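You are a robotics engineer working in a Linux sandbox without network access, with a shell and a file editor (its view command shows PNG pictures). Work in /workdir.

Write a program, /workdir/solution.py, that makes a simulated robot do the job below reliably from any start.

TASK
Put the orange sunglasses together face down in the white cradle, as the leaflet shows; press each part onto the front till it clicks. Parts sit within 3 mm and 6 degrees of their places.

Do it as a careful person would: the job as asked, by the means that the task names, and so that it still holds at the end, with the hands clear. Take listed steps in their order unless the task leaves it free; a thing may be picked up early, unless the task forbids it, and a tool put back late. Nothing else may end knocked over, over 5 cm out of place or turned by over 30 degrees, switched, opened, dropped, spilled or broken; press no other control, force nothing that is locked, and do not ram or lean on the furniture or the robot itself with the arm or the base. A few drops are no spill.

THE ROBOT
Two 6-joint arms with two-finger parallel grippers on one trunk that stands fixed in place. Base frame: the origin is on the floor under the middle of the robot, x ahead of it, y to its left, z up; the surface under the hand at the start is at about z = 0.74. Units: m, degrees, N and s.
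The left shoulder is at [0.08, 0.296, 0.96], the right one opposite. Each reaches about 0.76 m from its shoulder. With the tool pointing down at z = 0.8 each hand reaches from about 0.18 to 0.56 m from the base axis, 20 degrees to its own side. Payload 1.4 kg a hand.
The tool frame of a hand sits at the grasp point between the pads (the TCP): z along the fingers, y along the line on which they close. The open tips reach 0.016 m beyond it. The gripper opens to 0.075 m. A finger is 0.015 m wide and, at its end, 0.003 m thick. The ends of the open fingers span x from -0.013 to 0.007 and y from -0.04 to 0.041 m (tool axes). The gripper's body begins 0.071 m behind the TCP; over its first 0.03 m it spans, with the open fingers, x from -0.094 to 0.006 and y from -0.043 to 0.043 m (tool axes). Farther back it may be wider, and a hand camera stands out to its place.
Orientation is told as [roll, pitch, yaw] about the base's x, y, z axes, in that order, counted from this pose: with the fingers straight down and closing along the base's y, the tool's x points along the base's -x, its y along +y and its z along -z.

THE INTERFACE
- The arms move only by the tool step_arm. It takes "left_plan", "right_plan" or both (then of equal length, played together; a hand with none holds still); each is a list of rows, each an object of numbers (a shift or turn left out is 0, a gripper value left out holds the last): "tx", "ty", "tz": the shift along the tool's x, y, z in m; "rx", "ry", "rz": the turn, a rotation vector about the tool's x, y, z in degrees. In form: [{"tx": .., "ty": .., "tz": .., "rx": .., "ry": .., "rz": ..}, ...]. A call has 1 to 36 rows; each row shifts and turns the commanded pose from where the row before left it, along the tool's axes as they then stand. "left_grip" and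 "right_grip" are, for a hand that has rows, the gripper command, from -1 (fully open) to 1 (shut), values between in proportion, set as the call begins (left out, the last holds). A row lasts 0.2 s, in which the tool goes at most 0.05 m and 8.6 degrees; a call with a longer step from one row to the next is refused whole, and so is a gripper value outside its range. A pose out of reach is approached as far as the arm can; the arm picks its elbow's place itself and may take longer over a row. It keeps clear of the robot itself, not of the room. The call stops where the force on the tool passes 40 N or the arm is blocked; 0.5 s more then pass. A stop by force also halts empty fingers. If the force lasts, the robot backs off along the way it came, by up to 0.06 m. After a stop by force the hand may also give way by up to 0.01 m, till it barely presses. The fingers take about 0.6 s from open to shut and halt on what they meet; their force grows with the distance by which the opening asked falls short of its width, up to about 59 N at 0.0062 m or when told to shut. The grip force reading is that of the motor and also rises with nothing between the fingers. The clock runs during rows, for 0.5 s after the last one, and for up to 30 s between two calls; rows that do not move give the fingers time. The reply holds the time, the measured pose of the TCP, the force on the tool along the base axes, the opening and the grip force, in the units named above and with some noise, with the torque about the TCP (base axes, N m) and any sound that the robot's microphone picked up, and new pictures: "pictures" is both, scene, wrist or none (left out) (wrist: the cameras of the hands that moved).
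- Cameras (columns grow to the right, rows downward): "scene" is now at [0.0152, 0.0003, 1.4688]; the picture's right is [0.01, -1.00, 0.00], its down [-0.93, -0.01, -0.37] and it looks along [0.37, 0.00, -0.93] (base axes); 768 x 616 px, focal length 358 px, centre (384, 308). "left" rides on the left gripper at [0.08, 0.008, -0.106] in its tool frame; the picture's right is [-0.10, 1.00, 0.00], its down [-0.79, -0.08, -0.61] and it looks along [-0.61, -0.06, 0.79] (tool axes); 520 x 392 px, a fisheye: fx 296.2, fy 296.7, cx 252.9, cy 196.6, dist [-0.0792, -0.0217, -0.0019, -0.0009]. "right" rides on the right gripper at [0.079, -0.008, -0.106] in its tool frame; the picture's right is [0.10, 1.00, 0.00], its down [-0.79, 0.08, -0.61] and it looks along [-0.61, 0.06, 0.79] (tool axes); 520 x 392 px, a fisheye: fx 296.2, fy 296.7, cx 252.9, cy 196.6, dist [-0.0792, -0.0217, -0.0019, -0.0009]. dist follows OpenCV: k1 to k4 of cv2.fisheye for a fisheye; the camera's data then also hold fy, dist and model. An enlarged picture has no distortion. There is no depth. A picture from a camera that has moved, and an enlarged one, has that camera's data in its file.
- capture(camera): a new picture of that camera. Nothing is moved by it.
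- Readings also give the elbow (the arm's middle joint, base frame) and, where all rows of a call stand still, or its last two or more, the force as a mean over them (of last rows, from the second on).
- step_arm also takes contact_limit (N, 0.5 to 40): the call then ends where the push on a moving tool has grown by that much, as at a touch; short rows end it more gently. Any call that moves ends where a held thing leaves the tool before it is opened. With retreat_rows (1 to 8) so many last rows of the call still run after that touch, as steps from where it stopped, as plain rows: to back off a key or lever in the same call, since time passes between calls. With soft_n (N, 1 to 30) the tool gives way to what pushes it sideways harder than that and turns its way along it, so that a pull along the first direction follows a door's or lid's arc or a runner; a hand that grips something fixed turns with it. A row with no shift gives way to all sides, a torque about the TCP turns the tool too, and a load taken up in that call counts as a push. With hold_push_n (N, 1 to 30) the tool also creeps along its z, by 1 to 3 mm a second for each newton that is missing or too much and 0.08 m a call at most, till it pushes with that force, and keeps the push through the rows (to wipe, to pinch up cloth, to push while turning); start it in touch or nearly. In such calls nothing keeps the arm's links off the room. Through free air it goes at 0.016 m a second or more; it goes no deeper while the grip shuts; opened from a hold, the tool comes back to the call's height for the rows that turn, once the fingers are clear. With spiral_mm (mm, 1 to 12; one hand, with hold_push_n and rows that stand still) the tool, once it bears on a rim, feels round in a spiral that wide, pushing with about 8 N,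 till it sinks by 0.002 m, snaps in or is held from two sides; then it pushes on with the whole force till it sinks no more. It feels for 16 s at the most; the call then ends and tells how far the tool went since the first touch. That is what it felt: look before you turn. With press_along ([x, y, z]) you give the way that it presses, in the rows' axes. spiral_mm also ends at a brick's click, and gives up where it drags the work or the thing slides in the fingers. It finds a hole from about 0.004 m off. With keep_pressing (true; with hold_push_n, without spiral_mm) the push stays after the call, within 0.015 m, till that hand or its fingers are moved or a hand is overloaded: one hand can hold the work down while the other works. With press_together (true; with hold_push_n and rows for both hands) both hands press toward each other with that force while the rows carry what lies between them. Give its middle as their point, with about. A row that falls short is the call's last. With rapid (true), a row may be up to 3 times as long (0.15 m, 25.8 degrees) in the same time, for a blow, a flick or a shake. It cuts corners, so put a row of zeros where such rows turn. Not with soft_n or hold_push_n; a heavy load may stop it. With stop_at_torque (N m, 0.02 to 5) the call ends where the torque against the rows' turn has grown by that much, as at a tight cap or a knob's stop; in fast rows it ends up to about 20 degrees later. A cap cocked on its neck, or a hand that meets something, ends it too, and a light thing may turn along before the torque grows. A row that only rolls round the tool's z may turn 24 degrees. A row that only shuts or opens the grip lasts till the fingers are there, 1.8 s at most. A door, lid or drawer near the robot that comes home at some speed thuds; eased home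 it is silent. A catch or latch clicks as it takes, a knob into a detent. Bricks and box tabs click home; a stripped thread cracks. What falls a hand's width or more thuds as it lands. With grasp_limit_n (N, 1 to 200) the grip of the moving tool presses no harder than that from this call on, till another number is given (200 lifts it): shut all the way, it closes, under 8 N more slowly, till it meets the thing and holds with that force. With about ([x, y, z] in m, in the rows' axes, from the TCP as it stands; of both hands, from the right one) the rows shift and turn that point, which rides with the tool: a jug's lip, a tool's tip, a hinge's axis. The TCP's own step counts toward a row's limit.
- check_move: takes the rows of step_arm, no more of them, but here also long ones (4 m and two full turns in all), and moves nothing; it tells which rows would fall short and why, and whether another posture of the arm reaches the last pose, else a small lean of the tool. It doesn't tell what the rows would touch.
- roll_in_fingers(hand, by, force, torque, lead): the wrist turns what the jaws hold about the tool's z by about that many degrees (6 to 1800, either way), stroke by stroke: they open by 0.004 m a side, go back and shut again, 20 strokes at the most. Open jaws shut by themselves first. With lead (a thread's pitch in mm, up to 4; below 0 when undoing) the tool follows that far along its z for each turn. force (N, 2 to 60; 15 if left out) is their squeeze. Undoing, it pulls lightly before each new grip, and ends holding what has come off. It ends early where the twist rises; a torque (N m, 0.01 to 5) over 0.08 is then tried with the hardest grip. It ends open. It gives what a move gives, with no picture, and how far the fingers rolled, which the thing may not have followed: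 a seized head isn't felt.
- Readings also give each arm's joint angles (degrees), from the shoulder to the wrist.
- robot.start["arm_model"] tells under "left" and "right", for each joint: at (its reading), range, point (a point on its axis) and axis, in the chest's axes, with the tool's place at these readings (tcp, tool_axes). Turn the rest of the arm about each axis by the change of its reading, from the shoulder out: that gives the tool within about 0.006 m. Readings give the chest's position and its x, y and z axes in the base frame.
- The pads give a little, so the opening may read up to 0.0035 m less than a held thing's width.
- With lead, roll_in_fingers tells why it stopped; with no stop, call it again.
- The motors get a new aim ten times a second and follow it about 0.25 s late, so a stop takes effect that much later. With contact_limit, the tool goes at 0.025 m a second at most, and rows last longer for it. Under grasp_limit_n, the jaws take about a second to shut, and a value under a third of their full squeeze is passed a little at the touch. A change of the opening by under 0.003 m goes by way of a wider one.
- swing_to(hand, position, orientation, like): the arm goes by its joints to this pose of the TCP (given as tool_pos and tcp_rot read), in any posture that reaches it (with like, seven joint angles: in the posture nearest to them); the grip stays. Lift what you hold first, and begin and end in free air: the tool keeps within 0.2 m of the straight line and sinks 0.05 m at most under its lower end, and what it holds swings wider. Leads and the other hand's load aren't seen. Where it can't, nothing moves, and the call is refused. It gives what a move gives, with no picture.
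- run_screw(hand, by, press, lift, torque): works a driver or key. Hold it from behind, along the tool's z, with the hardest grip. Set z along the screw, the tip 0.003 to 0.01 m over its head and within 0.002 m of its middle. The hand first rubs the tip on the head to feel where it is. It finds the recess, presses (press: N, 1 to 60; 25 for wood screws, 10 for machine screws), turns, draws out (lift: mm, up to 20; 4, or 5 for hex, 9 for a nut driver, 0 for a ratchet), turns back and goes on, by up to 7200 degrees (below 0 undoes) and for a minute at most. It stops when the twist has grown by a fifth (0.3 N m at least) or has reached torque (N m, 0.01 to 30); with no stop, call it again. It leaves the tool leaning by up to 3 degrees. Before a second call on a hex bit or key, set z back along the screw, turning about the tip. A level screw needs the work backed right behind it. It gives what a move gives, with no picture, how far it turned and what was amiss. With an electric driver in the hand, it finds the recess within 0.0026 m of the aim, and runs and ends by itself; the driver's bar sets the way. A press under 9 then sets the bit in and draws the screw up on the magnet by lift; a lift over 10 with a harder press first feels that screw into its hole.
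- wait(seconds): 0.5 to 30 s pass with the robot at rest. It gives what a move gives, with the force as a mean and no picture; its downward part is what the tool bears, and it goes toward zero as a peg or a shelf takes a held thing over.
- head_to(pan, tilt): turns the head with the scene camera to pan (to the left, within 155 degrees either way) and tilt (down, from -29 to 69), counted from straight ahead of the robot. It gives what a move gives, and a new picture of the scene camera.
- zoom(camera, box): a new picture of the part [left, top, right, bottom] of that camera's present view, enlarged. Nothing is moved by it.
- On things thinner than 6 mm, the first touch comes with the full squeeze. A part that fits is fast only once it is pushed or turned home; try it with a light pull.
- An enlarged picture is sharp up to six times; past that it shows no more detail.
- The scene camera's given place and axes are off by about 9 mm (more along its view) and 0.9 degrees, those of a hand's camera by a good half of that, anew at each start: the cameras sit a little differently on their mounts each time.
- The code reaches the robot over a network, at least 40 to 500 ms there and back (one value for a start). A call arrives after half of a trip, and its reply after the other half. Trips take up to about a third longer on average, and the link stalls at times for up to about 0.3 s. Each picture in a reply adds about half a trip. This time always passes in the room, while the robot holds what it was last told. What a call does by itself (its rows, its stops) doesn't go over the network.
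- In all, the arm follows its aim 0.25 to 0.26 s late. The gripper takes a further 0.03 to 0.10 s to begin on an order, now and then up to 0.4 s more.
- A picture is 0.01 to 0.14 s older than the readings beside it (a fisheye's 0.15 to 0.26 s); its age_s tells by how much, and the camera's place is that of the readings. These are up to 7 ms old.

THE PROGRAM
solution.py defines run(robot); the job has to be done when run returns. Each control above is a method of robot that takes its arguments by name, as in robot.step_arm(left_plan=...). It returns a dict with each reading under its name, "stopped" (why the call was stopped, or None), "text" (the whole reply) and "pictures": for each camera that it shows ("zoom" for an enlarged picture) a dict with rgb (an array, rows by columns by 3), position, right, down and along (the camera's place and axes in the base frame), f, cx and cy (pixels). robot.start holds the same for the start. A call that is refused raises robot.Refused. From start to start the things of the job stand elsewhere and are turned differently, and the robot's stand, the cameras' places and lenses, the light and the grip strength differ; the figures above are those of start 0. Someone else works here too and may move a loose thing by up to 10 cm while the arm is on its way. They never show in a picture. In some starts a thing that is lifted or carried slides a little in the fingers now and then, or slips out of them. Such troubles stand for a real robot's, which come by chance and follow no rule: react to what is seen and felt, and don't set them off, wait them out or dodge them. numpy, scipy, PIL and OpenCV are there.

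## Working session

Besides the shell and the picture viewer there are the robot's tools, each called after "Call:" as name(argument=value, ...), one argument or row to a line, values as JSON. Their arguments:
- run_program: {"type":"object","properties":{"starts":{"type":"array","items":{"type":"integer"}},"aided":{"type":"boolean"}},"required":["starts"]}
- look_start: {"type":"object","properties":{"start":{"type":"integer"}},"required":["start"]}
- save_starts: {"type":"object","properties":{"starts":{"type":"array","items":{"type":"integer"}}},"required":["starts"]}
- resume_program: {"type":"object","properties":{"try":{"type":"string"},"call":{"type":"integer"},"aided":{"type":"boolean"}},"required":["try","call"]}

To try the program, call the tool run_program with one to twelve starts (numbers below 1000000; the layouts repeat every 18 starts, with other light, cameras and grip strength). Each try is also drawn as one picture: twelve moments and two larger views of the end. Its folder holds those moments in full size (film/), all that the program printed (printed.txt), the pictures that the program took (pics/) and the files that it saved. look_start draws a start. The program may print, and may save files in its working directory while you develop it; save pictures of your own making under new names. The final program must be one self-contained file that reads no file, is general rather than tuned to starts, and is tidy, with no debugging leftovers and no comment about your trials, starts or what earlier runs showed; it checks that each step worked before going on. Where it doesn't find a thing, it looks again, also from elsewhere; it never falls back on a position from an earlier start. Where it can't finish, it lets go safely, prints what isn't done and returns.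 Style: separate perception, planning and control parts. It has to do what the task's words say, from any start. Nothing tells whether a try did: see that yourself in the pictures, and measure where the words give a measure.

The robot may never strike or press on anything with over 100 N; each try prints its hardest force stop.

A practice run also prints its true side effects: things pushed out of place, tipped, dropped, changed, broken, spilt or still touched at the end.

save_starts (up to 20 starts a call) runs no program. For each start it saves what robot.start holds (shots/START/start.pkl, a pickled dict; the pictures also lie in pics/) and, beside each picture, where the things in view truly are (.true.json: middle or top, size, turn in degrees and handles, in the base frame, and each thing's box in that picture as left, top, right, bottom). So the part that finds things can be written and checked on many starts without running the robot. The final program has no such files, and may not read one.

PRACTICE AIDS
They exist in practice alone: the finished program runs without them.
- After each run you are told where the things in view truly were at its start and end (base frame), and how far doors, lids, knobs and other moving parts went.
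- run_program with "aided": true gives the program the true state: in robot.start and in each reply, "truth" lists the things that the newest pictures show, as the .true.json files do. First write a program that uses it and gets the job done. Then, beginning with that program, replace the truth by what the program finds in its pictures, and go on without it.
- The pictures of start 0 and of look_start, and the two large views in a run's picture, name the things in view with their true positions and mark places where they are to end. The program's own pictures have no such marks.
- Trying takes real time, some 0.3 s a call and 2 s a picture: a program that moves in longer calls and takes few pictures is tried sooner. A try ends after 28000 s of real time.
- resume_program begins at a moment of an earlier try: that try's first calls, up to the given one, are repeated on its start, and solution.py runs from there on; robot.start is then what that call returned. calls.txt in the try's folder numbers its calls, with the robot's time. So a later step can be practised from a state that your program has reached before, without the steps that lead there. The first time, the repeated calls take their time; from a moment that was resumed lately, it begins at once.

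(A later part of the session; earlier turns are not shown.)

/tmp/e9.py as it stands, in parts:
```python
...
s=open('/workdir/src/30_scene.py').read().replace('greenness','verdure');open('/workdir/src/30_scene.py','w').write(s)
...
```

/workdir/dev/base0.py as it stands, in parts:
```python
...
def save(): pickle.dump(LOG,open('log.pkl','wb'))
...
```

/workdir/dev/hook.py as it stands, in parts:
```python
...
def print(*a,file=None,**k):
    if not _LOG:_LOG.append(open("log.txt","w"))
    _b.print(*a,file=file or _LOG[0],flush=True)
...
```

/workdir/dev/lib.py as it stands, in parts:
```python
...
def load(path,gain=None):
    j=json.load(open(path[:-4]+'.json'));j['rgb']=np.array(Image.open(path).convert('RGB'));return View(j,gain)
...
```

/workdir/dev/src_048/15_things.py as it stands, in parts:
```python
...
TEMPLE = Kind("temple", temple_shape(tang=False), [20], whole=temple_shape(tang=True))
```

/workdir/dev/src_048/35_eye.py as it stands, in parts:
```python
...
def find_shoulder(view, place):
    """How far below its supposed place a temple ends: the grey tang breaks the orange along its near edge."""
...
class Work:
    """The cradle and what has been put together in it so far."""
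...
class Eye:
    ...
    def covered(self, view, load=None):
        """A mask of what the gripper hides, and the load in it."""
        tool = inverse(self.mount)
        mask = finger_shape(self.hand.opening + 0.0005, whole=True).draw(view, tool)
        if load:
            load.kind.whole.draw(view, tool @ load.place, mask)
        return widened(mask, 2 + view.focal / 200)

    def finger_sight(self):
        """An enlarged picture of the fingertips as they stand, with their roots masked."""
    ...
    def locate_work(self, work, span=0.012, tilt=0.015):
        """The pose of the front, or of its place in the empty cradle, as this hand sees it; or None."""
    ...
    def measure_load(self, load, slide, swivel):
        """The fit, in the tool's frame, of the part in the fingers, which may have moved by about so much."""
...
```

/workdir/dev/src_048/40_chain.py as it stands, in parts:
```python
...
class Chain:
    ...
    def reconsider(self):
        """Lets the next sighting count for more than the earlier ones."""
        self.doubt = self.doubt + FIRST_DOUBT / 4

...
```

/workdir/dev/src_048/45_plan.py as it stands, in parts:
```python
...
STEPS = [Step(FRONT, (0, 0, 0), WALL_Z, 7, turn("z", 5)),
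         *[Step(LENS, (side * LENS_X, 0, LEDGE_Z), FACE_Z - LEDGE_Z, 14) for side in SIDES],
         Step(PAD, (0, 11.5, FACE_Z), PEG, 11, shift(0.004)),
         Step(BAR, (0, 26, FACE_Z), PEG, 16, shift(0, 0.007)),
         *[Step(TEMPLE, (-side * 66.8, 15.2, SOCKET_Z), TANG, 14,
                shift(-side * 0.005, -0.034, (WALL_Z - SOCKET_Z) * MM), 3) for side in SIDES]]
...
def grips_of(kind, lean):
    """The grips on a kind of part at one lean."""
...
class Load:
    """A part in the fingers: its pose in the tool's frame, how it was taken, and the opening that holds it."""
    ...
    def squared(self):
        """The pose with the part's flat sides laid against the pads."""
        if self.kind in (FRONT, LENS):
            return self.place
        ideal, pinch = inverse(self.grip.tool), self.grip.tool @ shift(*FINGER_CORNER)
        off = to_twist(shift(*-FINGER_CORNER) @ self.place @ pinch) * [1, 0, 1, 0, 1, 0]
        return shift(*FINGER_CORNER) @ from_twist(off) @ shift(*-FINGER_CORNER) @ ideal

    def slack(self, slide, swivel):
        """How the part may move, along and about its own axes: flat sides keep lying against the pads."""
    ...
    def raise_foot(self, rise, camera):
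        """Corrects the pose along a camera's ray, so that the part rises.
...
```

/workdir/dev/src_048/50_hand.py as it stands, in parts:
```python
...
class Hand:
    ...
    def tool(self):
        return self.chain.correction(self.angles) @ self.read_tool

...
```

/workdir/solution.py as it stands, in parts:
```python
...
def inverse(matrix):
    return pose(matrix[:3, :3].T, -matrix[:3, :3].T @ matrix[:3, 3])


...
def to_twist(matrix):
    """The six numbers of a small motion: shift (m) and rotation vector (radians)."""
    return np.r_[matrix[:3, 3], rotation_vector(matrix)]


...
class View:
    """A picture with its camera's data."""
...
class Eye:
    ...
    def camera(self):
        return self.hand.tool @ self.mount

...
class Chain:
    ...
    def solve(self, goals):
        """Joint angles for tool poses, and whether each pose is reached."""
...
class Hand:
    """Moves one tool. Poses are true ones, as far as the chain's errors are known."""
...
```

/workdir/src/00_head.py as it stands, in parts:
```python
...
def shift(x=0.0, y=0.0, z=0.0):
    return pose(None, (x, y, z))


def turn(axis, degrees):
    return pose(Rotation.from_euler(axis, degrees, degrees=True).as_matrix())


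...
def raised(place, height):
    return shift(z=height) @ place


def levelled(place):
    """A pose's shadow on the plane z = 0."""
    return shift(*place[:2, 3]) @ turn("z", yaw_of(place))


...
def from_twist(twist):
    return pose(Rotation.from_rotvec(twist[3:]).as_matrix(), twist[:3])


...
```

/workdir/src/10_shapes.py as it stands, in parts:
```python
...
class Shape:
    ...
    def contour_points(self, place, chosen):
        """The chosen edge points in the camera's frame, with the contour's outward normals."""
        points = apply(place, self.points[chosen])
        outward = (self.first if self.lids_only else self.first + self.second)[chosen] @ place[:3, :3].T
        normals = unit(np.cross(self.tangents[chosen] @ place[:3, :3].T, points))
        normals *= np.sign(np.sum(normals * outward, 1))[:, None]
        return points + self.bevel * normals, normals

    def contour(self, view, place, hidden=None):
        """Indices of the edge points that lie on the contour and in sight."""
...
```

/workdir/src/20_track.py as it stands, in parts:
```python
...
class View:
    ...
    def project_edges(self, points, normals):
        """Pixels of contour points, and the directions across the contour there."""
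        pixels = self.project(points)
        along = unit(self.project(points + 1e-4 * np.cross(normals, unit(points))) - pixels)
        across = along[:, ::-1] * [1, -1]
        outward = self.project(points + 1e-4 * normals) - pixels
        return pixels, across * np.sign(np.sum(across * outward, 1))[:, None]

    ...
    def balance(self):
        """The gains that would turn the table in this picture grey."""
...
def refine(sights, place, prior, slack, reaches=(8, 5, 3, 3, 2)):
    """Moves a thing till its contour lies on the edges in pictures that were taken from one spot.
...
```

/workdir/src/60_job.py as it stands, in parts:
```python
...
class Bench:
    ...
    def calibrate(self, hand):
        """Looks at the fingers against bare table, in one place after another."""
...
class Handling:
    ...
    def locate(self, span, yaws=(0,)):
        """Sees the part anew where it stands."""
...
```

View /workdir/runs/048_start3004/film.png

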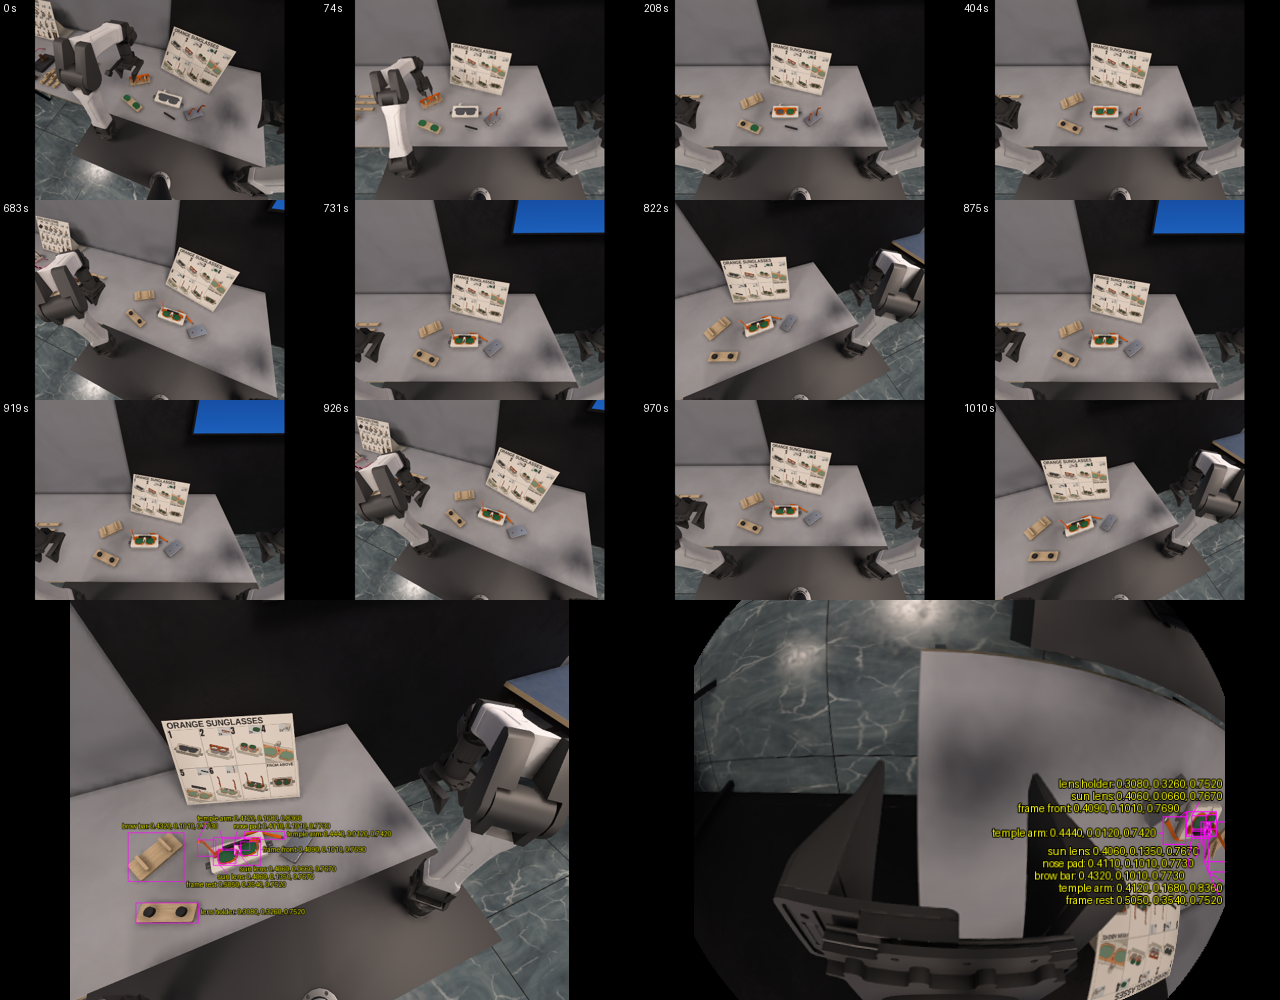

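```bash
cd /workdir; ls runs/048_start3004/pics | grep png | sed -n 125,200p | tr '\n' ' '; echo; sed -n 255,330p runs/048_start3004/calls.txt | tr '\n' ';'
```

```text
329_right.png 331_zoom.png 334_zoom.png 336_zoom.png 338_zoom.png 342_zoom.png 344_zoom.png 345_right.png 347_right.png 349_zoom.png 350_right.png 352_zoom.png 354_right.png 356_right.png 358_right.png 362_right.png 368_right.png 370_right.png 372_right.png 379_scene.png 380_zoom.png 381_scene.png 382_zoom.png 383_zoom.png 384_scene.png 385_zoom.png 386_zoom.png 387_zoom.png 388_scene.png 389_zoom.png 390_zoom.png 391_zoom.png 392_scene.png 393_zoom.png 394_zoom.png 396_left.png 397_zoom.png 398_zoom.png 400_left.png 401_zoom.png 402_zoom.png 405_right.png 406_zoom.png 408_right.png 409_zoom.png 410_zoom.png 412_scene.png 413_zoom.png 414_zoom.png 415_scene.png 416_zoom.png 417_zoom.png 418_scene.png 419_zoom.png 420_zoom.png 421_zoom.png 422_zoom.png 423_zoom.png 424_zoom.png 425_scene.png 426_zoom.png 427_zoom.png 428_zoom.png 429_scene.png 430_zoom.png 431_zoom.png 432_zoom.png 434_left.png 435_zoom.png 436_zoom.png 438_left.png 439_zoom.png 440_zoom.png 443_right.png 444_zoom.png 446_right.png 
255 531.0 s step_arm;256 531.1 s zoom;257 536.0 s step_arm;258 536.1 s zoom;259 536.2 s capture;260 539.5 s step_arm;261 539.6 s capture;262 542.2 s step_arm;263 542.2 s zoom;264 542.4 s capture;265 544.5 s step_arm;266 544.6 s zoom;267 547.6 s step_arm;268 547.8 s capture;269 550.9 s step_arm;270 550.9 s capture;271 554.2 s step_arm;272 554.2 s capture;273 557.5 s step_arm;274 557.5 s capture;275 560.8 s step_arm;276 560.9 s capture;277 564.1 s step_arm;278 564.2 s capture;279 566.3 s step_arm;280 566.3 s capture;281 568.2 s step_arm;282 569.6 s step_arm;283 570.7 s step_arm;284 572.3 s step_arm;285 575.5 s step_arm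;286 580.5 s step_arm;287 581.5 s head_to;288 581.9 s zoom;289 588.6 s step_arm;290 588.7 s capture;291 593.2 s step_arm;292 593.2 s zoom;293 596.4 s step_arm;294 599.4 s step_arm;295 599.5 s zoom;296 603.8 s step_arm;297 603.9 s zoom;298 609.5 s step_arm;299 609.6 s zoom;300 612.1 s step_arm;301 613.9 s step_arm;302 614.0 s zoom;303 618.3 s step_arm;304 618.4 s zoom;305 618.5 s capture;306 622.1 s step_arm;307 622.2 s capture;308 624.7 s step_arm;309 624.7 s zoom;310 624.9 s capture;311 627.0 s step_arm;312 627.1 s zoom;313 630.2 s step_arm;314 630.2 s capture;315 633.5 s step_arm;316 633.5 s capture;317 635.9 s step_arm;318 636.0 s capture;319 637.7 s step_arm;320 639.1 s step_arm;321 640.4 s step_arm;322 640.5 s capture;323 642.1 s step_arm;324 643.6 s step_arm;325 646.8 s step_arm;326 648.2 s step_arm;327 648.2 s capture;328 653.2 s step_arm;329 653.2 s capture;330 659.0 s step_arm;
```

```bash
cd /workdir; cat > dev/sheet.py <<'EOF'
import sys,glob,os
from PIL import Image,ImageDraw
d=sys.argv[1];lo,hi=int(sys.argv[2]),int(sys.argv[3]);H=int(sys.argv[4]) if len(sys.argv)>4 else 300;cols=int(sys.argv[5]) if len(sys.argv)>5 else 4
fs=[f for f in sorted(glob.glob(f'runs/{d}/pics/*.png')) if lo<=int(os.path.basename(f)[:3])<=hi]
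W=int(H*1.33);out=Image.new('RGB',(W*cols,H*((len(fs)+cols-1)//cols)))
for i,f in enumerate(fs):
    im=Image.open(f).convert('RGB');im.thumbnail((W,H)) if im.height>H else None
    if im.height<H: im=im.resize((int(im.width*H/im.height),H),Image.LANCZOS)
    ImageDraw.Draw(im).text((3,3),os.path.basename(f),fill=(255,255,0));out.paste(im,(i%cols*W,i//cols*H))
out.save('pics/t1.png')
EOF
python3 dev/sheet.py 048_start3004 304 336 330 4
```

```text
(no output)
```

View /workdir/pics/t1.png

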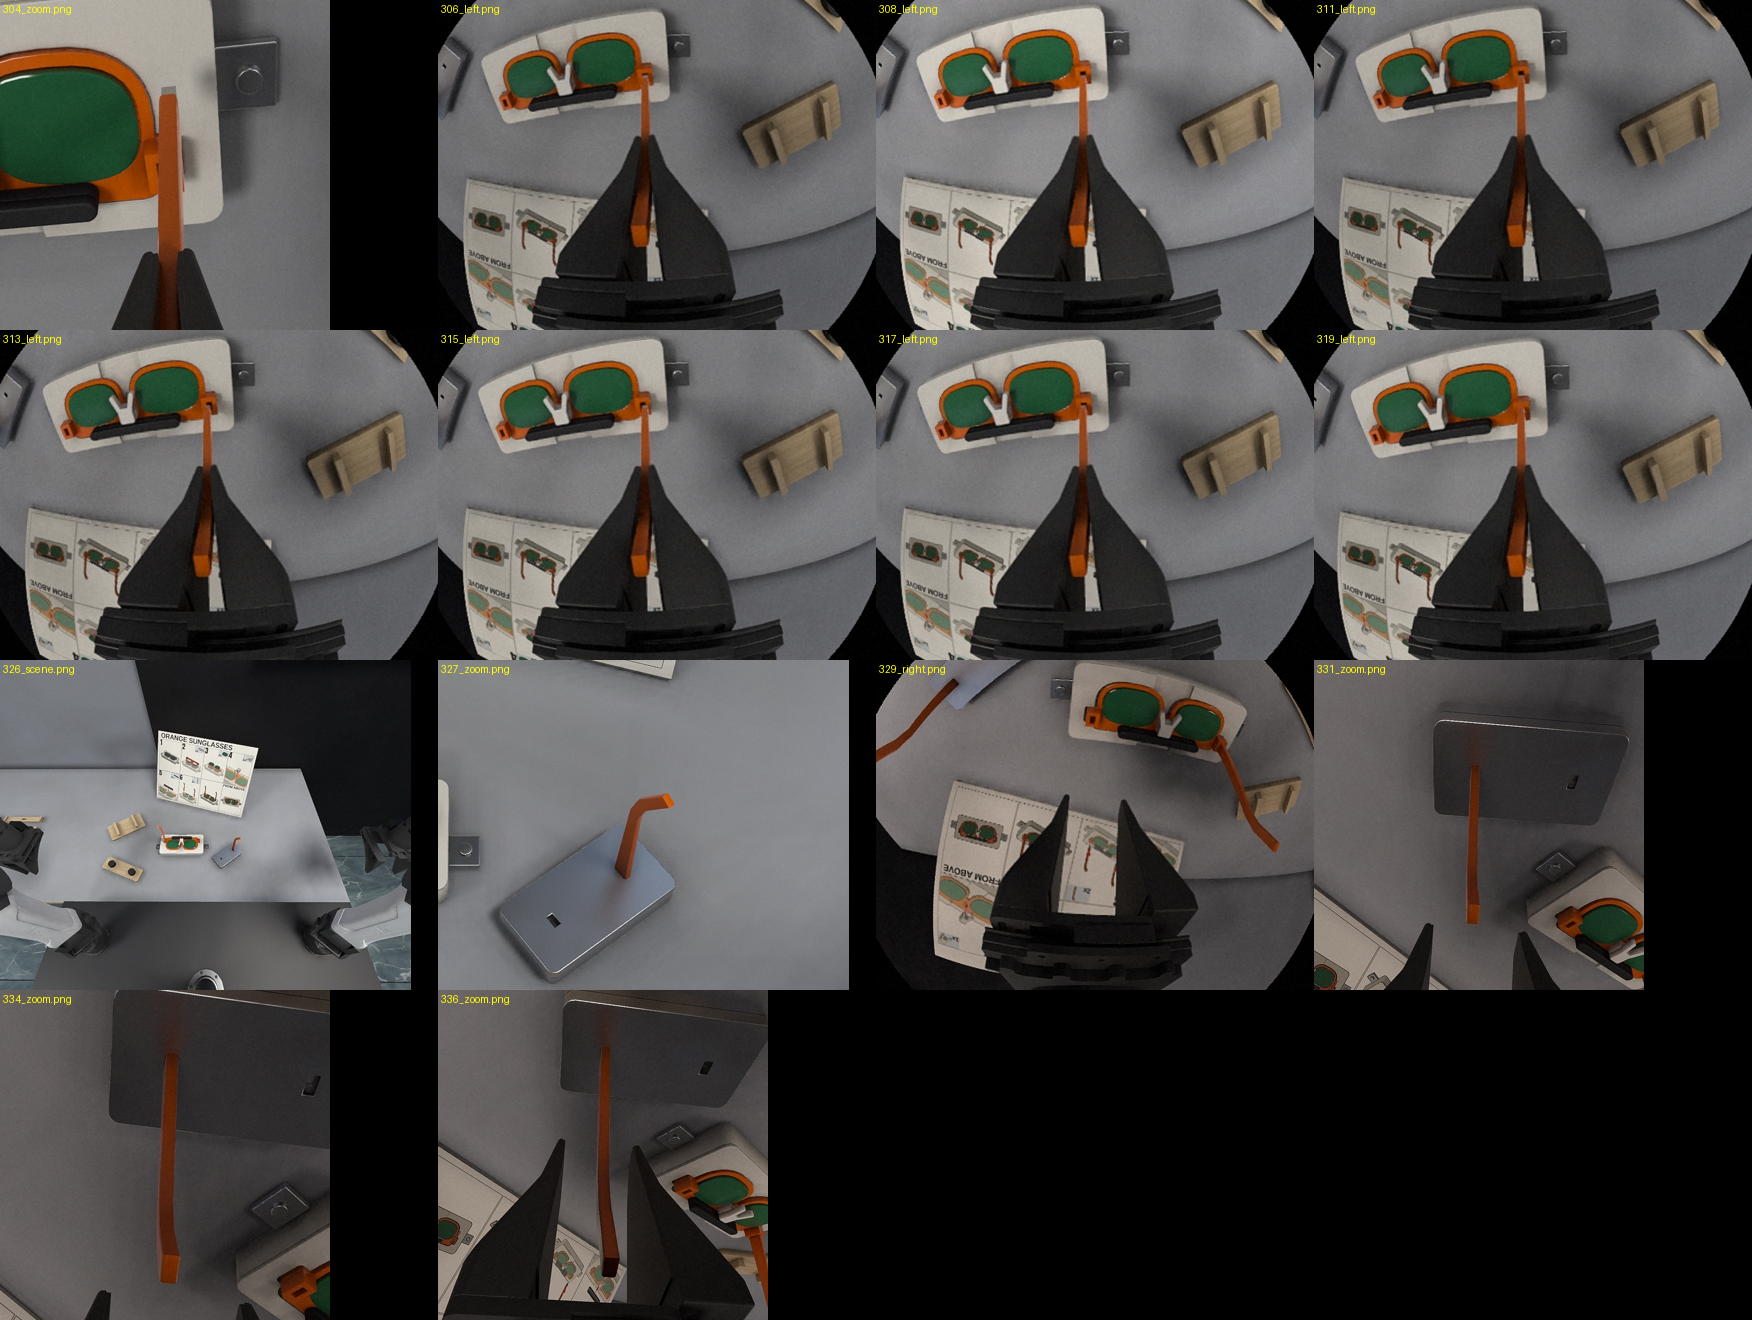

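```bash
cd /workdir; python3 dev/sheet.py 048_start3004 342 380 330 4; sed -n 295,345p runs/048_start3004/calls.txt | tr '\n' ';'
```

```text
295 599.5 s zoom;296 603.8 s step_arm;297 603.9 s zoom;298 609.5 s step_arm;299 609.6 s zoom;300 612.1 s step_arm;301 613.9 s step_arm;302 614.0 s zoom;303 618.3 s step_arm;304 618.4 s zoom;305 618.5 s capture;306 622.1 s step_arm;307 622.2 s capture;308 624.7 s step_arm;309 624.7 s zoom;310 624.9 s capture;311 627.0 s step_arm;312 627.1 s zoom;313 630.2 s step_arm;314 630.2 s capture;315 633.5 s step_arm;316 633.5 s capture;317 635.9 s step_arm;318 636.0 s capture;319 637.7 s step_arm;320 639.1 s step_arm;321 640.4 s step_arm;322 640.5 s capture;323 642.1 s step_arm;324 643.6 s step_arm;325 646.8 s step_arm;326 648.2 s step_arm;327 648.2 s capture;328 653.2 s step_arm;329 653.2 s capture;330 659.0 s step_arm;331 659.0 s capture;332 665.0 s step_arm;333 667.4 s step_arm;334 668.4 s step_arm;335 670.0 s step_arm;336 673.1 s step_arm;337 679.5 s step_arm;338 680.6 s head_to;339 681.0 s zoom;340 682.5 s head_to;341 682.9 s zoom;342 683.4 s zoom;343 685.1 s head_to;344 685.4 s zoom;345 685.8 s zoom;
```

View /workdir/pics/t1.png

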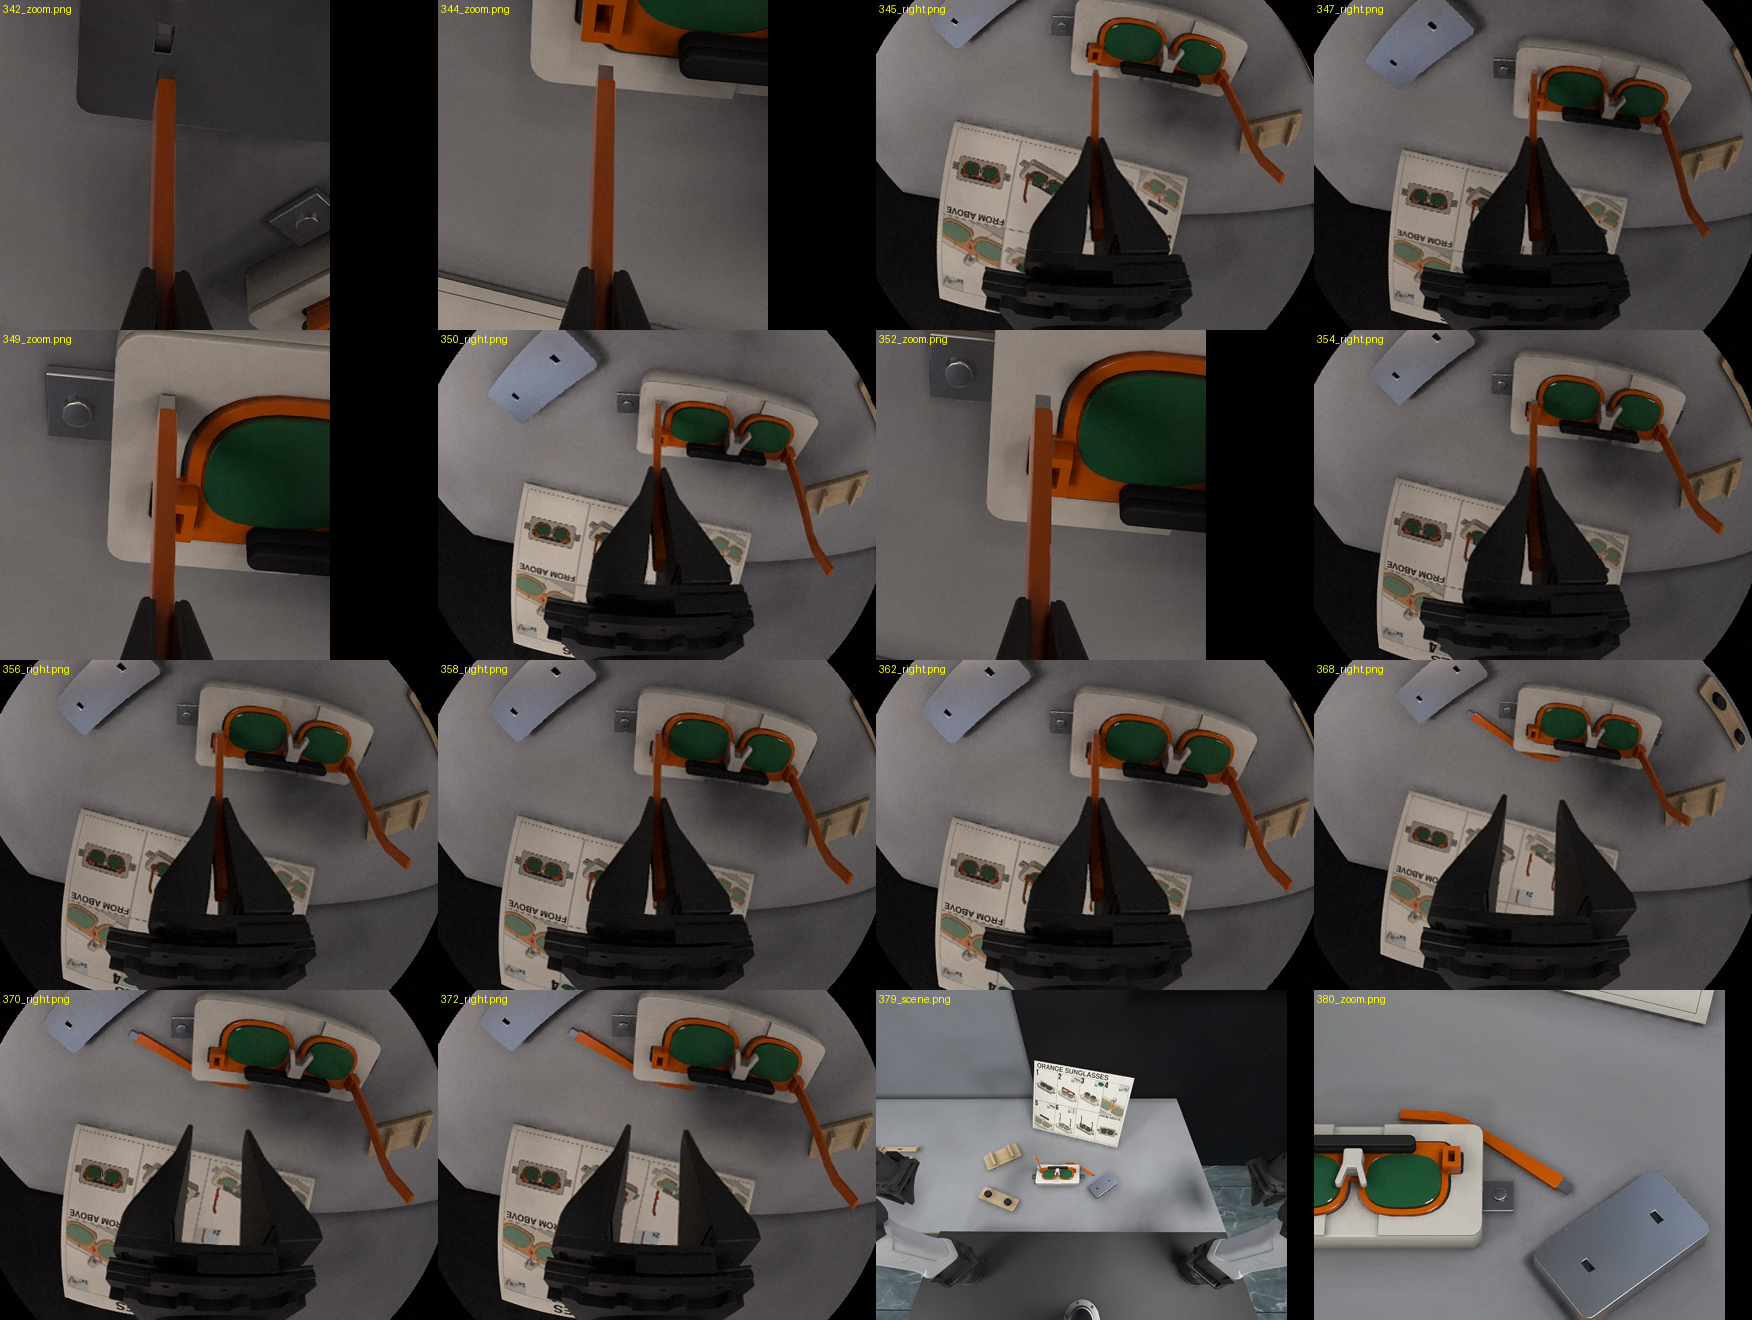

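```bash
cd /workdir; cat runs/048_start3004/pics/358_right.json | head -30; python3 - <<'EOF'
from PIL import Image,ImageDraw
out=Image.new('RGB',(1800,1000))
for i,n in enumerate(['345_right','347_right','350_right','354_right','356_right','358_right','362_right','313_left','315_left','317_left','319_left','372_right']):
    im=Image.open(f'runs/048_start3004/pics/{n}.png').convert('RGB')
    cx=260 if 'right' in n else 245
    c=im.crop((cx-30,60,cx+30,160)).resize((300,500),Image.BICUBIC).point(lambda v:min(255,v*1.5));ImageDraw.Draw(c).text((3,3),n,fill=(255,255,0))
    out.paste(c,(i%6*300,i//6*500))
out.save('pics/t1.png')
EOF
```

```text
{"position": [0.3016, 0.0285, 0.9495], "right": [-0.1061, 0.9939, 0.03], "down": [0.6185, 0.0424, 0.7846], "along": [0.7785, 0.1017, -0.6193], "f": 296.2, "cx": 252.9, "cy": 196.6, "fy": 296.7, "dist": [-0.0792, -0.0217, -0.0019, -0.0009], "model": "fisheye", "age_s": 0.252}
```

View /workdir/pics/t1.png

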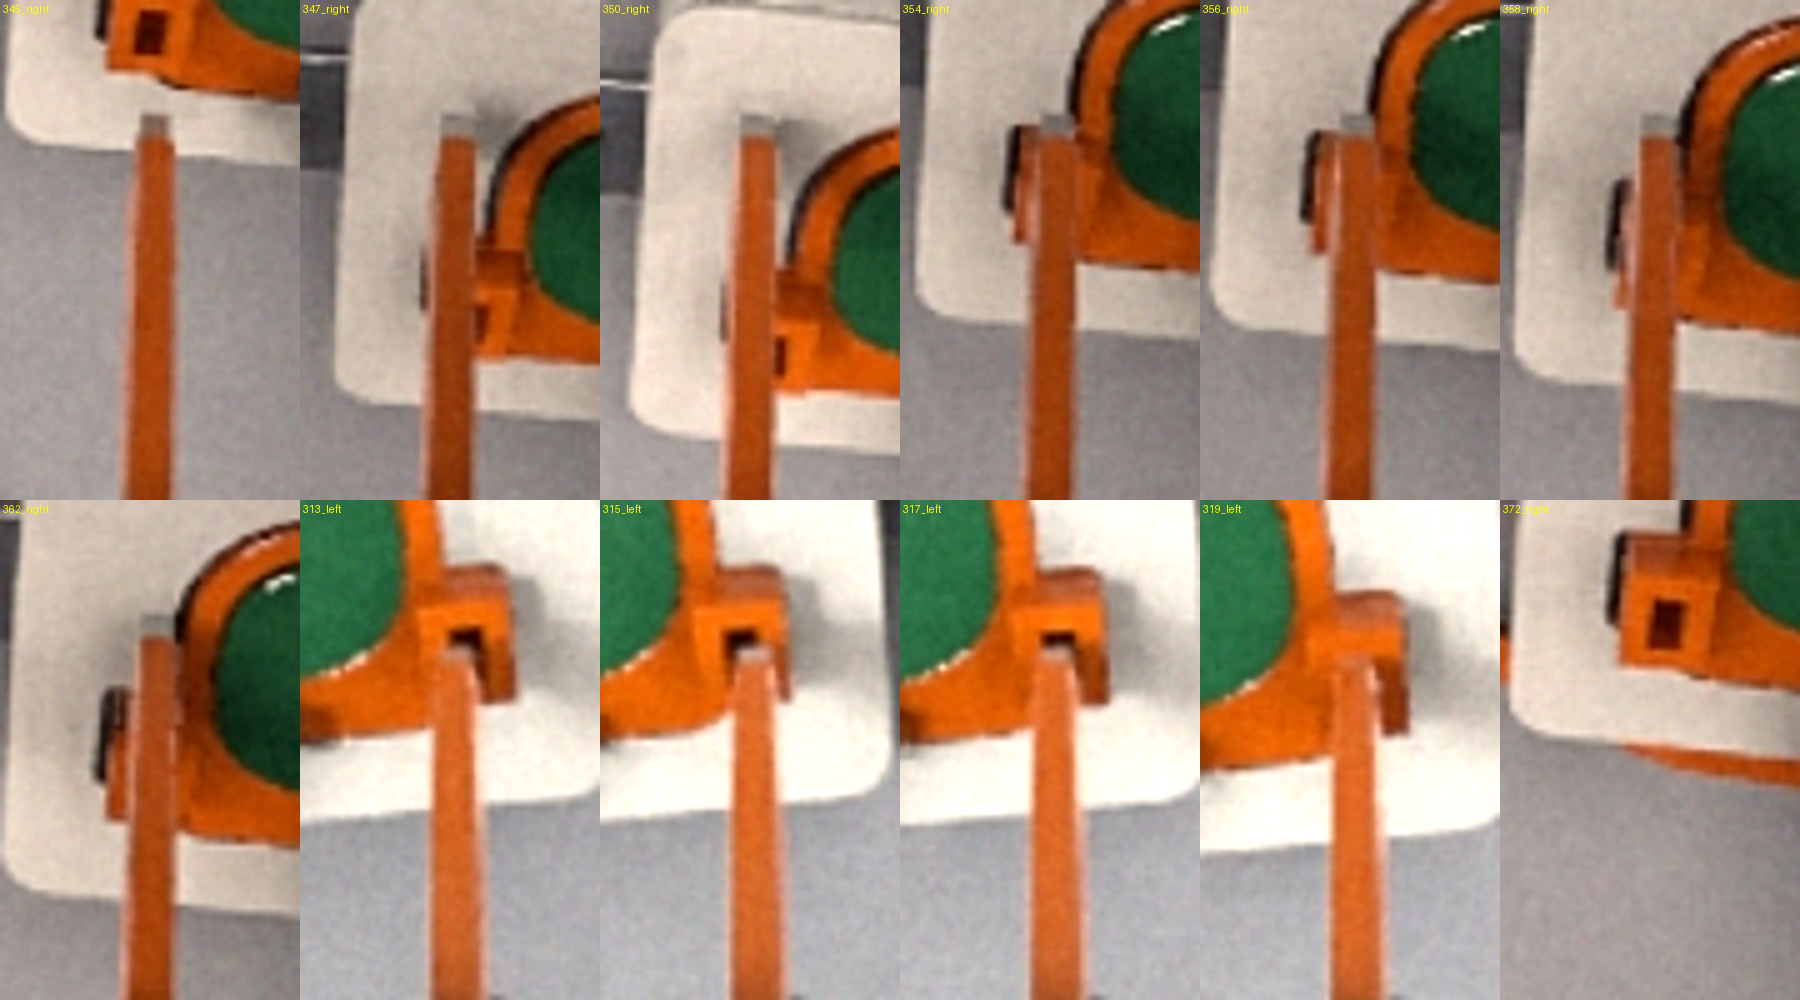

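```bash
cd /workdir; ls runs/048_start3004/pics | grep png | head -14 | tr '\n' ' '; cat runs/048_start3004/pics/344_zoom.json; echo; cat > dev/t60.py <<'EOF'
import json,pickle,numpy as np,cv2,sys
from PIL import Image
G={};exec(open('/workdir/solution.py').read(),G);globals().update(G)
D='/workdir/runs/048_start3004/pics/'
def pic(n):
    import glob
    f=glob.glob(D+f'{n:03d}_*.json')[0] if isinstance(n,int) else D+n+'.json'
    p=json.load(open(f));p['rgb']=np.array(Image.open(f[:-5]+'.png').convert('RGB'));return p
def tw(M): return np.round(to_twist(M)*[1e3,1e3,1e3,57.3,57.3,57.3],1)
st=pickle.load(open('/workdir/shots/1003/start.pkl','rb'))
class R:
    start=st;q=[]
    def zoom(s,camera,box): return {'pictures':{'zoom':pic(s.q.pop(0))}}
    def capture(s,camera): return {'pictures':{camera:pic(s.q.pop(0))}}
class H(Hand):
    _t=None;_o=0.075
    @property
    def read_tool(s): return Hand.read_tool.fget(s) if s._t is None else s._t
    @property
    def opening(s): return s._o
    @property
    def angles(s):
        if s._t is None: return Hand.angles.fget(s)
        e=s.chain.errors;s.chain.errors=e*0;a=s.chain.solve(s._t)[0][0];s.chain.errors=e;return a
r=R();h=H(r,'right')
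def at(n): h._t=View(pic(n)).camera@inverse(h.eye.given_mount)
if __name__=='__main__':
    for n in (329,331,334,336,338,342,344,345,349,350,352,354):
        v=View(pic(n));print(n,np.round(v.camera[:3,3],4),np.round(v.camera[:3,2],3),round(v.focal),v.size)
EOF
python3 dev/t60.py
```

```text
000_left.png 000_right.png 000_scene.png 004_scene.png 005_zoom.png 006_zoom.png 007_zoom.png 008_zoom.png 013_zoom.png 015_zoom.png 018_zoom.png 022_right.png 023_right.png 024_right.png {"position": [0.3012, 0.0273, 0.9642], "right": [-0.122, 0.9916, 0.0424], "down": [0.5125, 0.0263, 0.8583], "along": [0.85, 0.1265, -0.5114], "f": 1088.7, "cx": 231.4, "cy": 548.5, "age_s": 0.249}
329 [0.2993 0.0303 0.9639] [ 0.847  0.124 -0.517] 296 (520, 392)
331 [ 0.2722 -0.1898  0.9893] [ 0.661  0.574 -0.483] 642 (520, 520)
334 [ 0.2722 -0.1969  0.9954] [ 0.633  0.604 -0.483] 966 (520, 520)
336 [ 0.2966 -0.1798  0.9125] [ 0.634  0.608 -0.478] 512 (520, 520)
338 [ 0.2927 -0.1798  0.9122] [ 0.627  0.614 -0.479] 522 (520, 520)
342 [ 0.2936 -0.1792  0.9371] [ 0.628  0.613 -0.48 ] 1089 (520, 520)
344 [0.3012 0.0273 0.9642] [ 0.85   0.126 -0.511] 1089 (520, 520)
345 [0.3012 0.0273 0.9642] [ 0.85   0.126 -0.511] 296 (520, 392)
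349 [0.266  0.0268 0.9303] [ 0.848  0.093 -0.522] 1088 (520, 520)
350 [0.266  0.0268 0.9303] [ 0.848  0.093 -0.522] 296 (520, 392)
352 [0.2667 0.0276 0.9548] [ 0.844  0.093 -0.528] 1091 (520, 520)
354 [0.3011 0.0286 0.9646] [ 0.782  0.103 -0.615] 296 (520, 392)
```

```bash
cd /workdir; cat > dev/t61.py <<'EOF'
exec(open('/workdir/dev/t60.py').read().split("if __name__")[0])
sights=[]
for n,o in ((13,0.0751),(15,0.038),(18,0.012)):
    h._o=o;r.q=[n];sights.append(h.eye.finger_sight())
print(h.eye.calibrate(sights,0.5),tw(inverse(h.eye.given_mount)@h.eye.mount))
h.eye.balance=View(pic(22)).balance()
work=Work(shift(0.4065,0.101,0.762)@turn('z',-90))
h._o=.075
for n,sp,ti in ((23,.05,.06),(24,.012,.03)):
    at(n);r.q=[n];x=h.eye.locate_work(work,sp,ti);print(n,x is not None and tw(inverse(work.cradle)@x))
work.done=STEPS[:6];step=STEPS[6]
h._o=.031;at(329);h.chain.reconsider()
for k in range(2):
    r.q=[329];x=h.eye.locate_work(work,.02);print(tw(inverse(work.cradle)@x),tw(work.play))
seat=x@step.seat
print('tool in seat',tw(inverse(seat)@h.tool), 'lean',np.degrees(np.arccos(-h.tool[2,2])))
lean=round(np.degrees(np.arccos(-h.tool[2,2]))/5)*5
grip=grips_of(TEMPLE,lean)[0]
at(331);src=h.tool@inverse(grip.standoff);src=raised(levelled(src),.76)
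for n,sp,y in ((331,.025,range(-20,21,5)),(334,.006,(0,)),(336,.004,(0,)),(338,.004,(0,))):
    at(n);r.q=[n];seen=h.eye.locate(TEMPLE,src,work.cradle,sp,y);print(n,np.round(seen[:3,3]*1e3,1),tw(inverse(seen@grip.tool)@h.tool));src=raised(levelled(seen),seen[2,3])
h._o=0.0043
h.load=Load(TEMPLE,inverse(h.tool)@seen,grip,h._o);h.load.place=h.load.squared();load=h.load
def follow(n,slide=(.002,)*3,sw=.04):
    at(n);r.q=[n];v=View(pic(n),h.eye.balance)
    sh=find_shoulder(v,inverse(h.eye.mount)@load.place)
    fit=h.eye.measure_load(load,slide,sw)
    print(n,'shoulder',round(sh*1e3,1),'sup',round(fit.support,2),tw(inverse(load.place)@fit.place),tw(grip.tool@fit.place))
    if fit.support>.5:
        load.slid,load.place=load.slid+(inverse(load.place)@fit.place)[2,3],fit.place
        if load.gauged: load.raise_foot(-load.slid,h.eye.mount)
    im=np.clip(v.rgb,0,255).astype(np.uint8).copy();P=inverse(h.eye.mount)@load.place
    px,_=v.project_edges(*TEMPLE.whole.contour_points(P,TEMPLE.whole.contour(v,P)))
    for u in px: cv2.circle(im,tuple(np.round(u*8).astype(int)),6,(0,255,255),-1,cv2.LINE_AA,3)
    ims.append(im[:,130:390])
def look(n,off=np.eye(4)):
    at(n);r.q=[n];x=h.eye.locate_work(work);lies=inverse(x@step.seat@off)@h.tool@load.place;print(n,'lies',tw(lies));return lies
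ims=[]
follow(342,(.002,.002,.0005),.015);follow(344);look(345);look(347,step.beside);follow(349);l=look(350,step.beside)
print('slid',load.slid,'rise',step.depth-l[2,3]);load.raise_foot(np.clip(step.depth-l[2,3],-.015,.015),h.eye.mount);load.gauged=True;print(tw(grip.tool@load.place))
follow(352);[look(n) for n in (354,356,358,362)]
Image.fromarray(np.hstack(ims)).resize((1560,780)).save('/workdir/pics/t1.png')
EOF
python3 dev/t61.py
```

```text
True [-3.4  0.2 -5.  -0.1  0.3  0. ]
23 [ 0.1 -0.3  0.3  0.3  0.2  0.2]
24 [ 0.1 -0.2  0.   0.1  0.1  0.1]
[ 0.1 -1.1  0.1 -0.1  0.  -0.2] [-0.1 -1.3  0.   0.   0.  -0.2]
[-0.  -1.3  0.1 -0.1  0.  -0.2] [-0.1 -1.3  0.   0.   0.  -0.2]
tool in seat [  -2.7   -7.   111.7 -117.8  115.3   20.7] lean 19.813103672677702
331 [ 380.2 -107.3  760.1] [ -2.7   0.7 -79.9   0.7  -0.2   2.5]
334 [ 379.5 -107.   759. ] [ -1.3   0.4 -88.2  -0.   -0.   -0.2]
336 [ 377.9 -105.5  758.5] [-1.3 -2.5 -1.2 -0.  -0.2  0.1]
338 [ 378.1 -105.8  758.1] [ 1.8  1.4 -2.3 -0.4 -0.1 -0.4]
342 shoulder -0.8 sup 0.65 [ 0.4  0.   0.7 -0.  -0.4  0.1] [ 0.4  2.3 -0.9 -0.1 -0.4  0.1]
344 shoulder -0.0 sup 0.75 [-0.3  0.  -0.1 -0.   0.1  0.1] [ 0.1  2.3 -1.  -0.1 -0.3  0.2]
345 lies [-0.4  2.2 30.   0.   1.   0.6]
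347 lies [ 1.1  1.2 15.1  0.3 -0.4 -0.8]
349 shoulder -0.2 sup 0.81 [-0.4  0.   0.1 -0.   0.4  0.1] [-0.2  2.3 -0.8 -0.1  0.1  0.3]
350 lies [ 1.1  0.6  8.9 -0.1 -0.3 -0.4]
slid 0.0007172667692964124 rise 8.160243814465257e-05
[-0.2  2.3 -0.8 -0.1  0.1  0.3]
352 shoulder -0.2 sup 0.66 [-0.2  0.   0.1 -0.   0.3  0.1] [-0.5  2.3 -0.7 -0.1  0.4  0.4]
354 lies [  1.6 -18.3  18.2  -6.8   0.3  -0.4]
356 lies [  1.3 -17.8  14.9  -7.   -0.1  -0.2]
358 lies [  2.6 -18.9   2.7  -7.2  -0.2  -0.1]
362 lies [  1.2 -17.4  -2.8  -6.8   0.    0.1]
```

```bash
cd /workdir; grep -o '"f".*' runs/048_start3004/pics/{342,344,349,352}_zoom.json; cat > dev/t62.py <<'EOF'
exec(open('/workdir/dev/t61.py').read().split("follow(352)")[0])
base=load.place.copy();rng=np.random.default_rng(0);at(352);v=View(pic(352),h.eye.balance)
for k in range(40):
    load.place=base@from_twist(rng.normal(size=6)*[.0004,.0005,.0005,.003,.006,.003])
    e=inverse(h.eye.mount)@load.place;sh=find_shoulder(v,e)
    e=e@shift(z=-sh);s=[(TEMPLE.shape,v,h.eye.covered(v))]
    f=refine(s,e,e,load.slack((.002,)*3,.04),(12,8,5,3,3,2))
    r.q=[352];fit=h.eye.measure_load(load,(.002,)*3,.04)
    print(tw(inverse(base)@load.place),round(sh*1e3,1),round(f.support,2),round(fit.support,2),tw(inverse(base)@fit.place))
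EOF
python3 dev/t62.py | tail -40
```

```text
runs/048_start3004/pics/342_zoom.json:"f": 1088.7, "cx": 230.4, "cy": 549.0, "age_s": 0.235}
runs/048_start3004/pics/344_zoom.json:"f": 1088.7, "cx": 231.4, "cy": 548.5, "age_s": 0.249}
runs/048_start3004/pics/349_zoom.json:"f": 1087.6, "cx": 230.4, "cy": 548.4, "age_s": 0.223}
runs/048_start3004/pics/352_zoom.json:"f": 1090.9, "cx": 229.5, "cy": 549.0, "age_s": 0.239}
[ 0.1 -0.1  0.3  0.  -0.2  0.1] -0.0 0.73 0.73 [-0.1 -0.1  0.1  0.   0.1  0.2]
[ 0.5  0.5 -0.4 -0.2 -0.2  0. ] 0.4 0.72 0.72 [-0.2  0.5 -0.6 -0.2  0.1  0.1]
[-0.9 -0.1 -0.6 -0.1 -0.2 -0.1] -0.8 0.63 0.63 [-0.3 -0.1  0.2 -0.1  0.3  0. ]
[ 0.2  0.5 -0.1  0.2 -0.2  0.1] 0.4 0.69 0.69 [-0.2  0.5 -0.6  0.2  0.2  0.2]
[ 0.4  0.  -0.4 -0.2 -0.2  0. ] -0.4 0.69 0.69 [-0.2  0.1 -0.  -0.2  0.2  0.1]
[-0.4 -0.1 -0.1  0.1  0.1  0.1] -0.4 0.65 0.65 [-0.2 -0.1  0.2  0.1  0.3  0.1]
[-0.3 -0.1  0.4  0.3 -0.4  0.3] 0.2 0.71 0.71 [-0.1 -0.1  0.1  0.3  0.2  0.4]
[ 0.5  0.4  0.1 -0.1  0.5  0.3] 0.6 0.73 0.73 [-0.2  0.4 -0.5 -0.1  0.2  0.4]
[ 0.7  0.7  0.2 -0.2 -0.   0.1] 1.0 0.73 0.73 [-0.2  0.7 -0.8 -0.2  0.1  0.2]
[-0.5  0.2  0.2  0.1 -0.4 -0.1] 0.4 0.69 0.69 [-0.2  0.2 -0.2  0.1  0.2 -0. ]
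[-0.2 -0.6  0.9 -0.1  0.1 -0. ] -0.0 0.66 0.66 [-0.2 -0.6  0.8 -0.1  0.3  0. ]
[ 0.6  0.7  0.3 -0.4  0.   0.1] 1.2 0.72 0.72 [-0.2  0.7 -0.9 -0.4  0.1  0.2]
[ 0.4 -0.3  0.9 -0.2 -0.2  0.2] 0.6 0.73 0.73 [-0.1 -0.3  0.4 -0.2  0.1  0.3]
[ 0.   1.   0.1 -0.1 -0.1 -0.2] 1.2 0.72 0.72 [-0.3  1.  -1.3 -0.1  0.2 -0.1]
[-0.5  0.3  0.3  0.2 -0.3  0.3] 0.6 0.73 0.73 [-0.2  0.3 -0.4  0.2  0.2  0.4]
[-0.1  0.8 -0.2 -0.1  0.1  0.2] 0.8 0.72 0.72 [-0.3  0.8 -1.  -0.1  0.2  0.3]
[ 0.1 -0.3 -0.7 -0.2  0.2  0.2] -1.2 0.69 0.69 [-0.2 -0.3  0.4 -0.2  0.2  0.3]
[-0.1 -0.5  0.4 -0.2 -0.2  0.1] -0.4 0.7 0.7 [-0.1 -0.5  0.7 -0.2  0.2  0.2]
[-0.9  0.2 -0.3  0.  -0.   0. ] -0.0 0.69 0.69 [-0.2  0.2 -0.2  0.   0.2  0.1]
[ 0.3 -0.4  0.7  0.1  0.3  0.2] -0.0 0.7 0.7 [-0.2 -0.4  0.6  0.1  0.2  0.3]
[ 0.3  0.4  0.  -0.2 -0.  -0.1] 0.4 0.73 0.73 [-0.2  0.4 -0.6 -0.2  0.1 -0. ]
[-0.6  0.1 -0.3 -0.2 -0.4  0. ] -0.2 0.71 0.71 [-0.2  0.1 -0.1 -0.2  0.2  0.1]
[ 0.1  0.7 -0.   0.2  0.5  0.2] 0.6 0.68 0.68 [-0.3  0.7 -0.8  0.2  0.3  0.3]
[-0.9  0.6  0.2  0.1  0.1  0.1] 1.0 0.66 0.66 [-0.3  0.6 -0.8  0.1  0.3  0.1]
[ 0.1 -0.2 -1.  -0.  -0.3  0.2] -1.4 0.74 0.74 [-0.1 -0.2  0.3 -0.   0.1  0.3]
[-0.1  0.  -0.4 -0.1 -0.  -0.3] -0.4 0.69 0.69 [-0.2  0.1 -0.1 -0.1  0.2 -0.2]
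[ 0.1 -0.1 -0.6 -0.4  0.2 -0.1] -0.8 0.72 0.72 [-0.2 -0.   0.1 -0.4  0.2  0. ]
[-0.2 -0.1  0.9 -0.   0.  -0.3] 0.6 0.65 0.65 [-0.2 -0.1  0.2 -0.   0.3 -0.2]
[0.7 0.5 0.5 0.  0.3 0.1] 1.2 0.72 0.72 [-0.2  0.5 -0.6  0.   0.2  0.2]
[ 0.2 -0.1 -0.7  0.2 -0.7 -0. ] -1.0 0.72 0.72 [-0.1 -0.1  0.1  0.2  0.1  0.1]
[-0.1 -0.5  0.3 -0.  -0.2  0.1] -0.6 0.7 0.7 [-0.1 -0.5  0.7 -0.   0.2  0.2]
[-0.2  0.7  0.2 -0.1 -0.7 -0.2] 1.0 0.73 0.73 [-0.2  0.7 -0.9 -0.1  0.1 -0.1]
[ 0.4 -0.  -0.1  0.3 -0.4 -0.1] -0.2 0.72 0.72 [-0.1 -0.   0.1  0.3  0.2  0. ]
[-0.2  0.3 -0.3 -0.1 -0.6  0.1] -0.0 0.73 0.73 [-0.2  0.3 -0.4 -0.1  0.1  0.2]
[ 0.3 -0.2  0.1 -0.2 -0.2  0.2] -0.4 0.71 0.71 [-0.1 -0.2  0.4 -0.2  0.1  0.3]
[ 0.1  1.2 -0.4  0.1 -0.1  0.1] 1.0 0.72 0.72 [-0.3  1.2 -1.5  0.1  0.2  0.2]
[-0.  -0.3 -0.4  0.5 -0.  -0.3] -1.0 0.65 0.8 [-0.8  8.5 12.3  0.5  0.1 -0.3]
[-0.3  0.3 -0.3  0.2  0.3 -0. ] -0.0 0.69 0.69 [-0.3  0.4 -0.4  0.2  0.3  0.1]
[-0.2 -0.5 -0.3 -0.3  0.4  0.3] -1.2 0.67 0.67 [-0.2 -0.5  0.7 -0.3  0.2  0.4]
[-0.5 -0.6 -0.9 -0.2 -1.1 -0.2] -1.8 0.7 0.7 [-0.1 -0.6  0.8 -0.2  0.1 -0.1]
```

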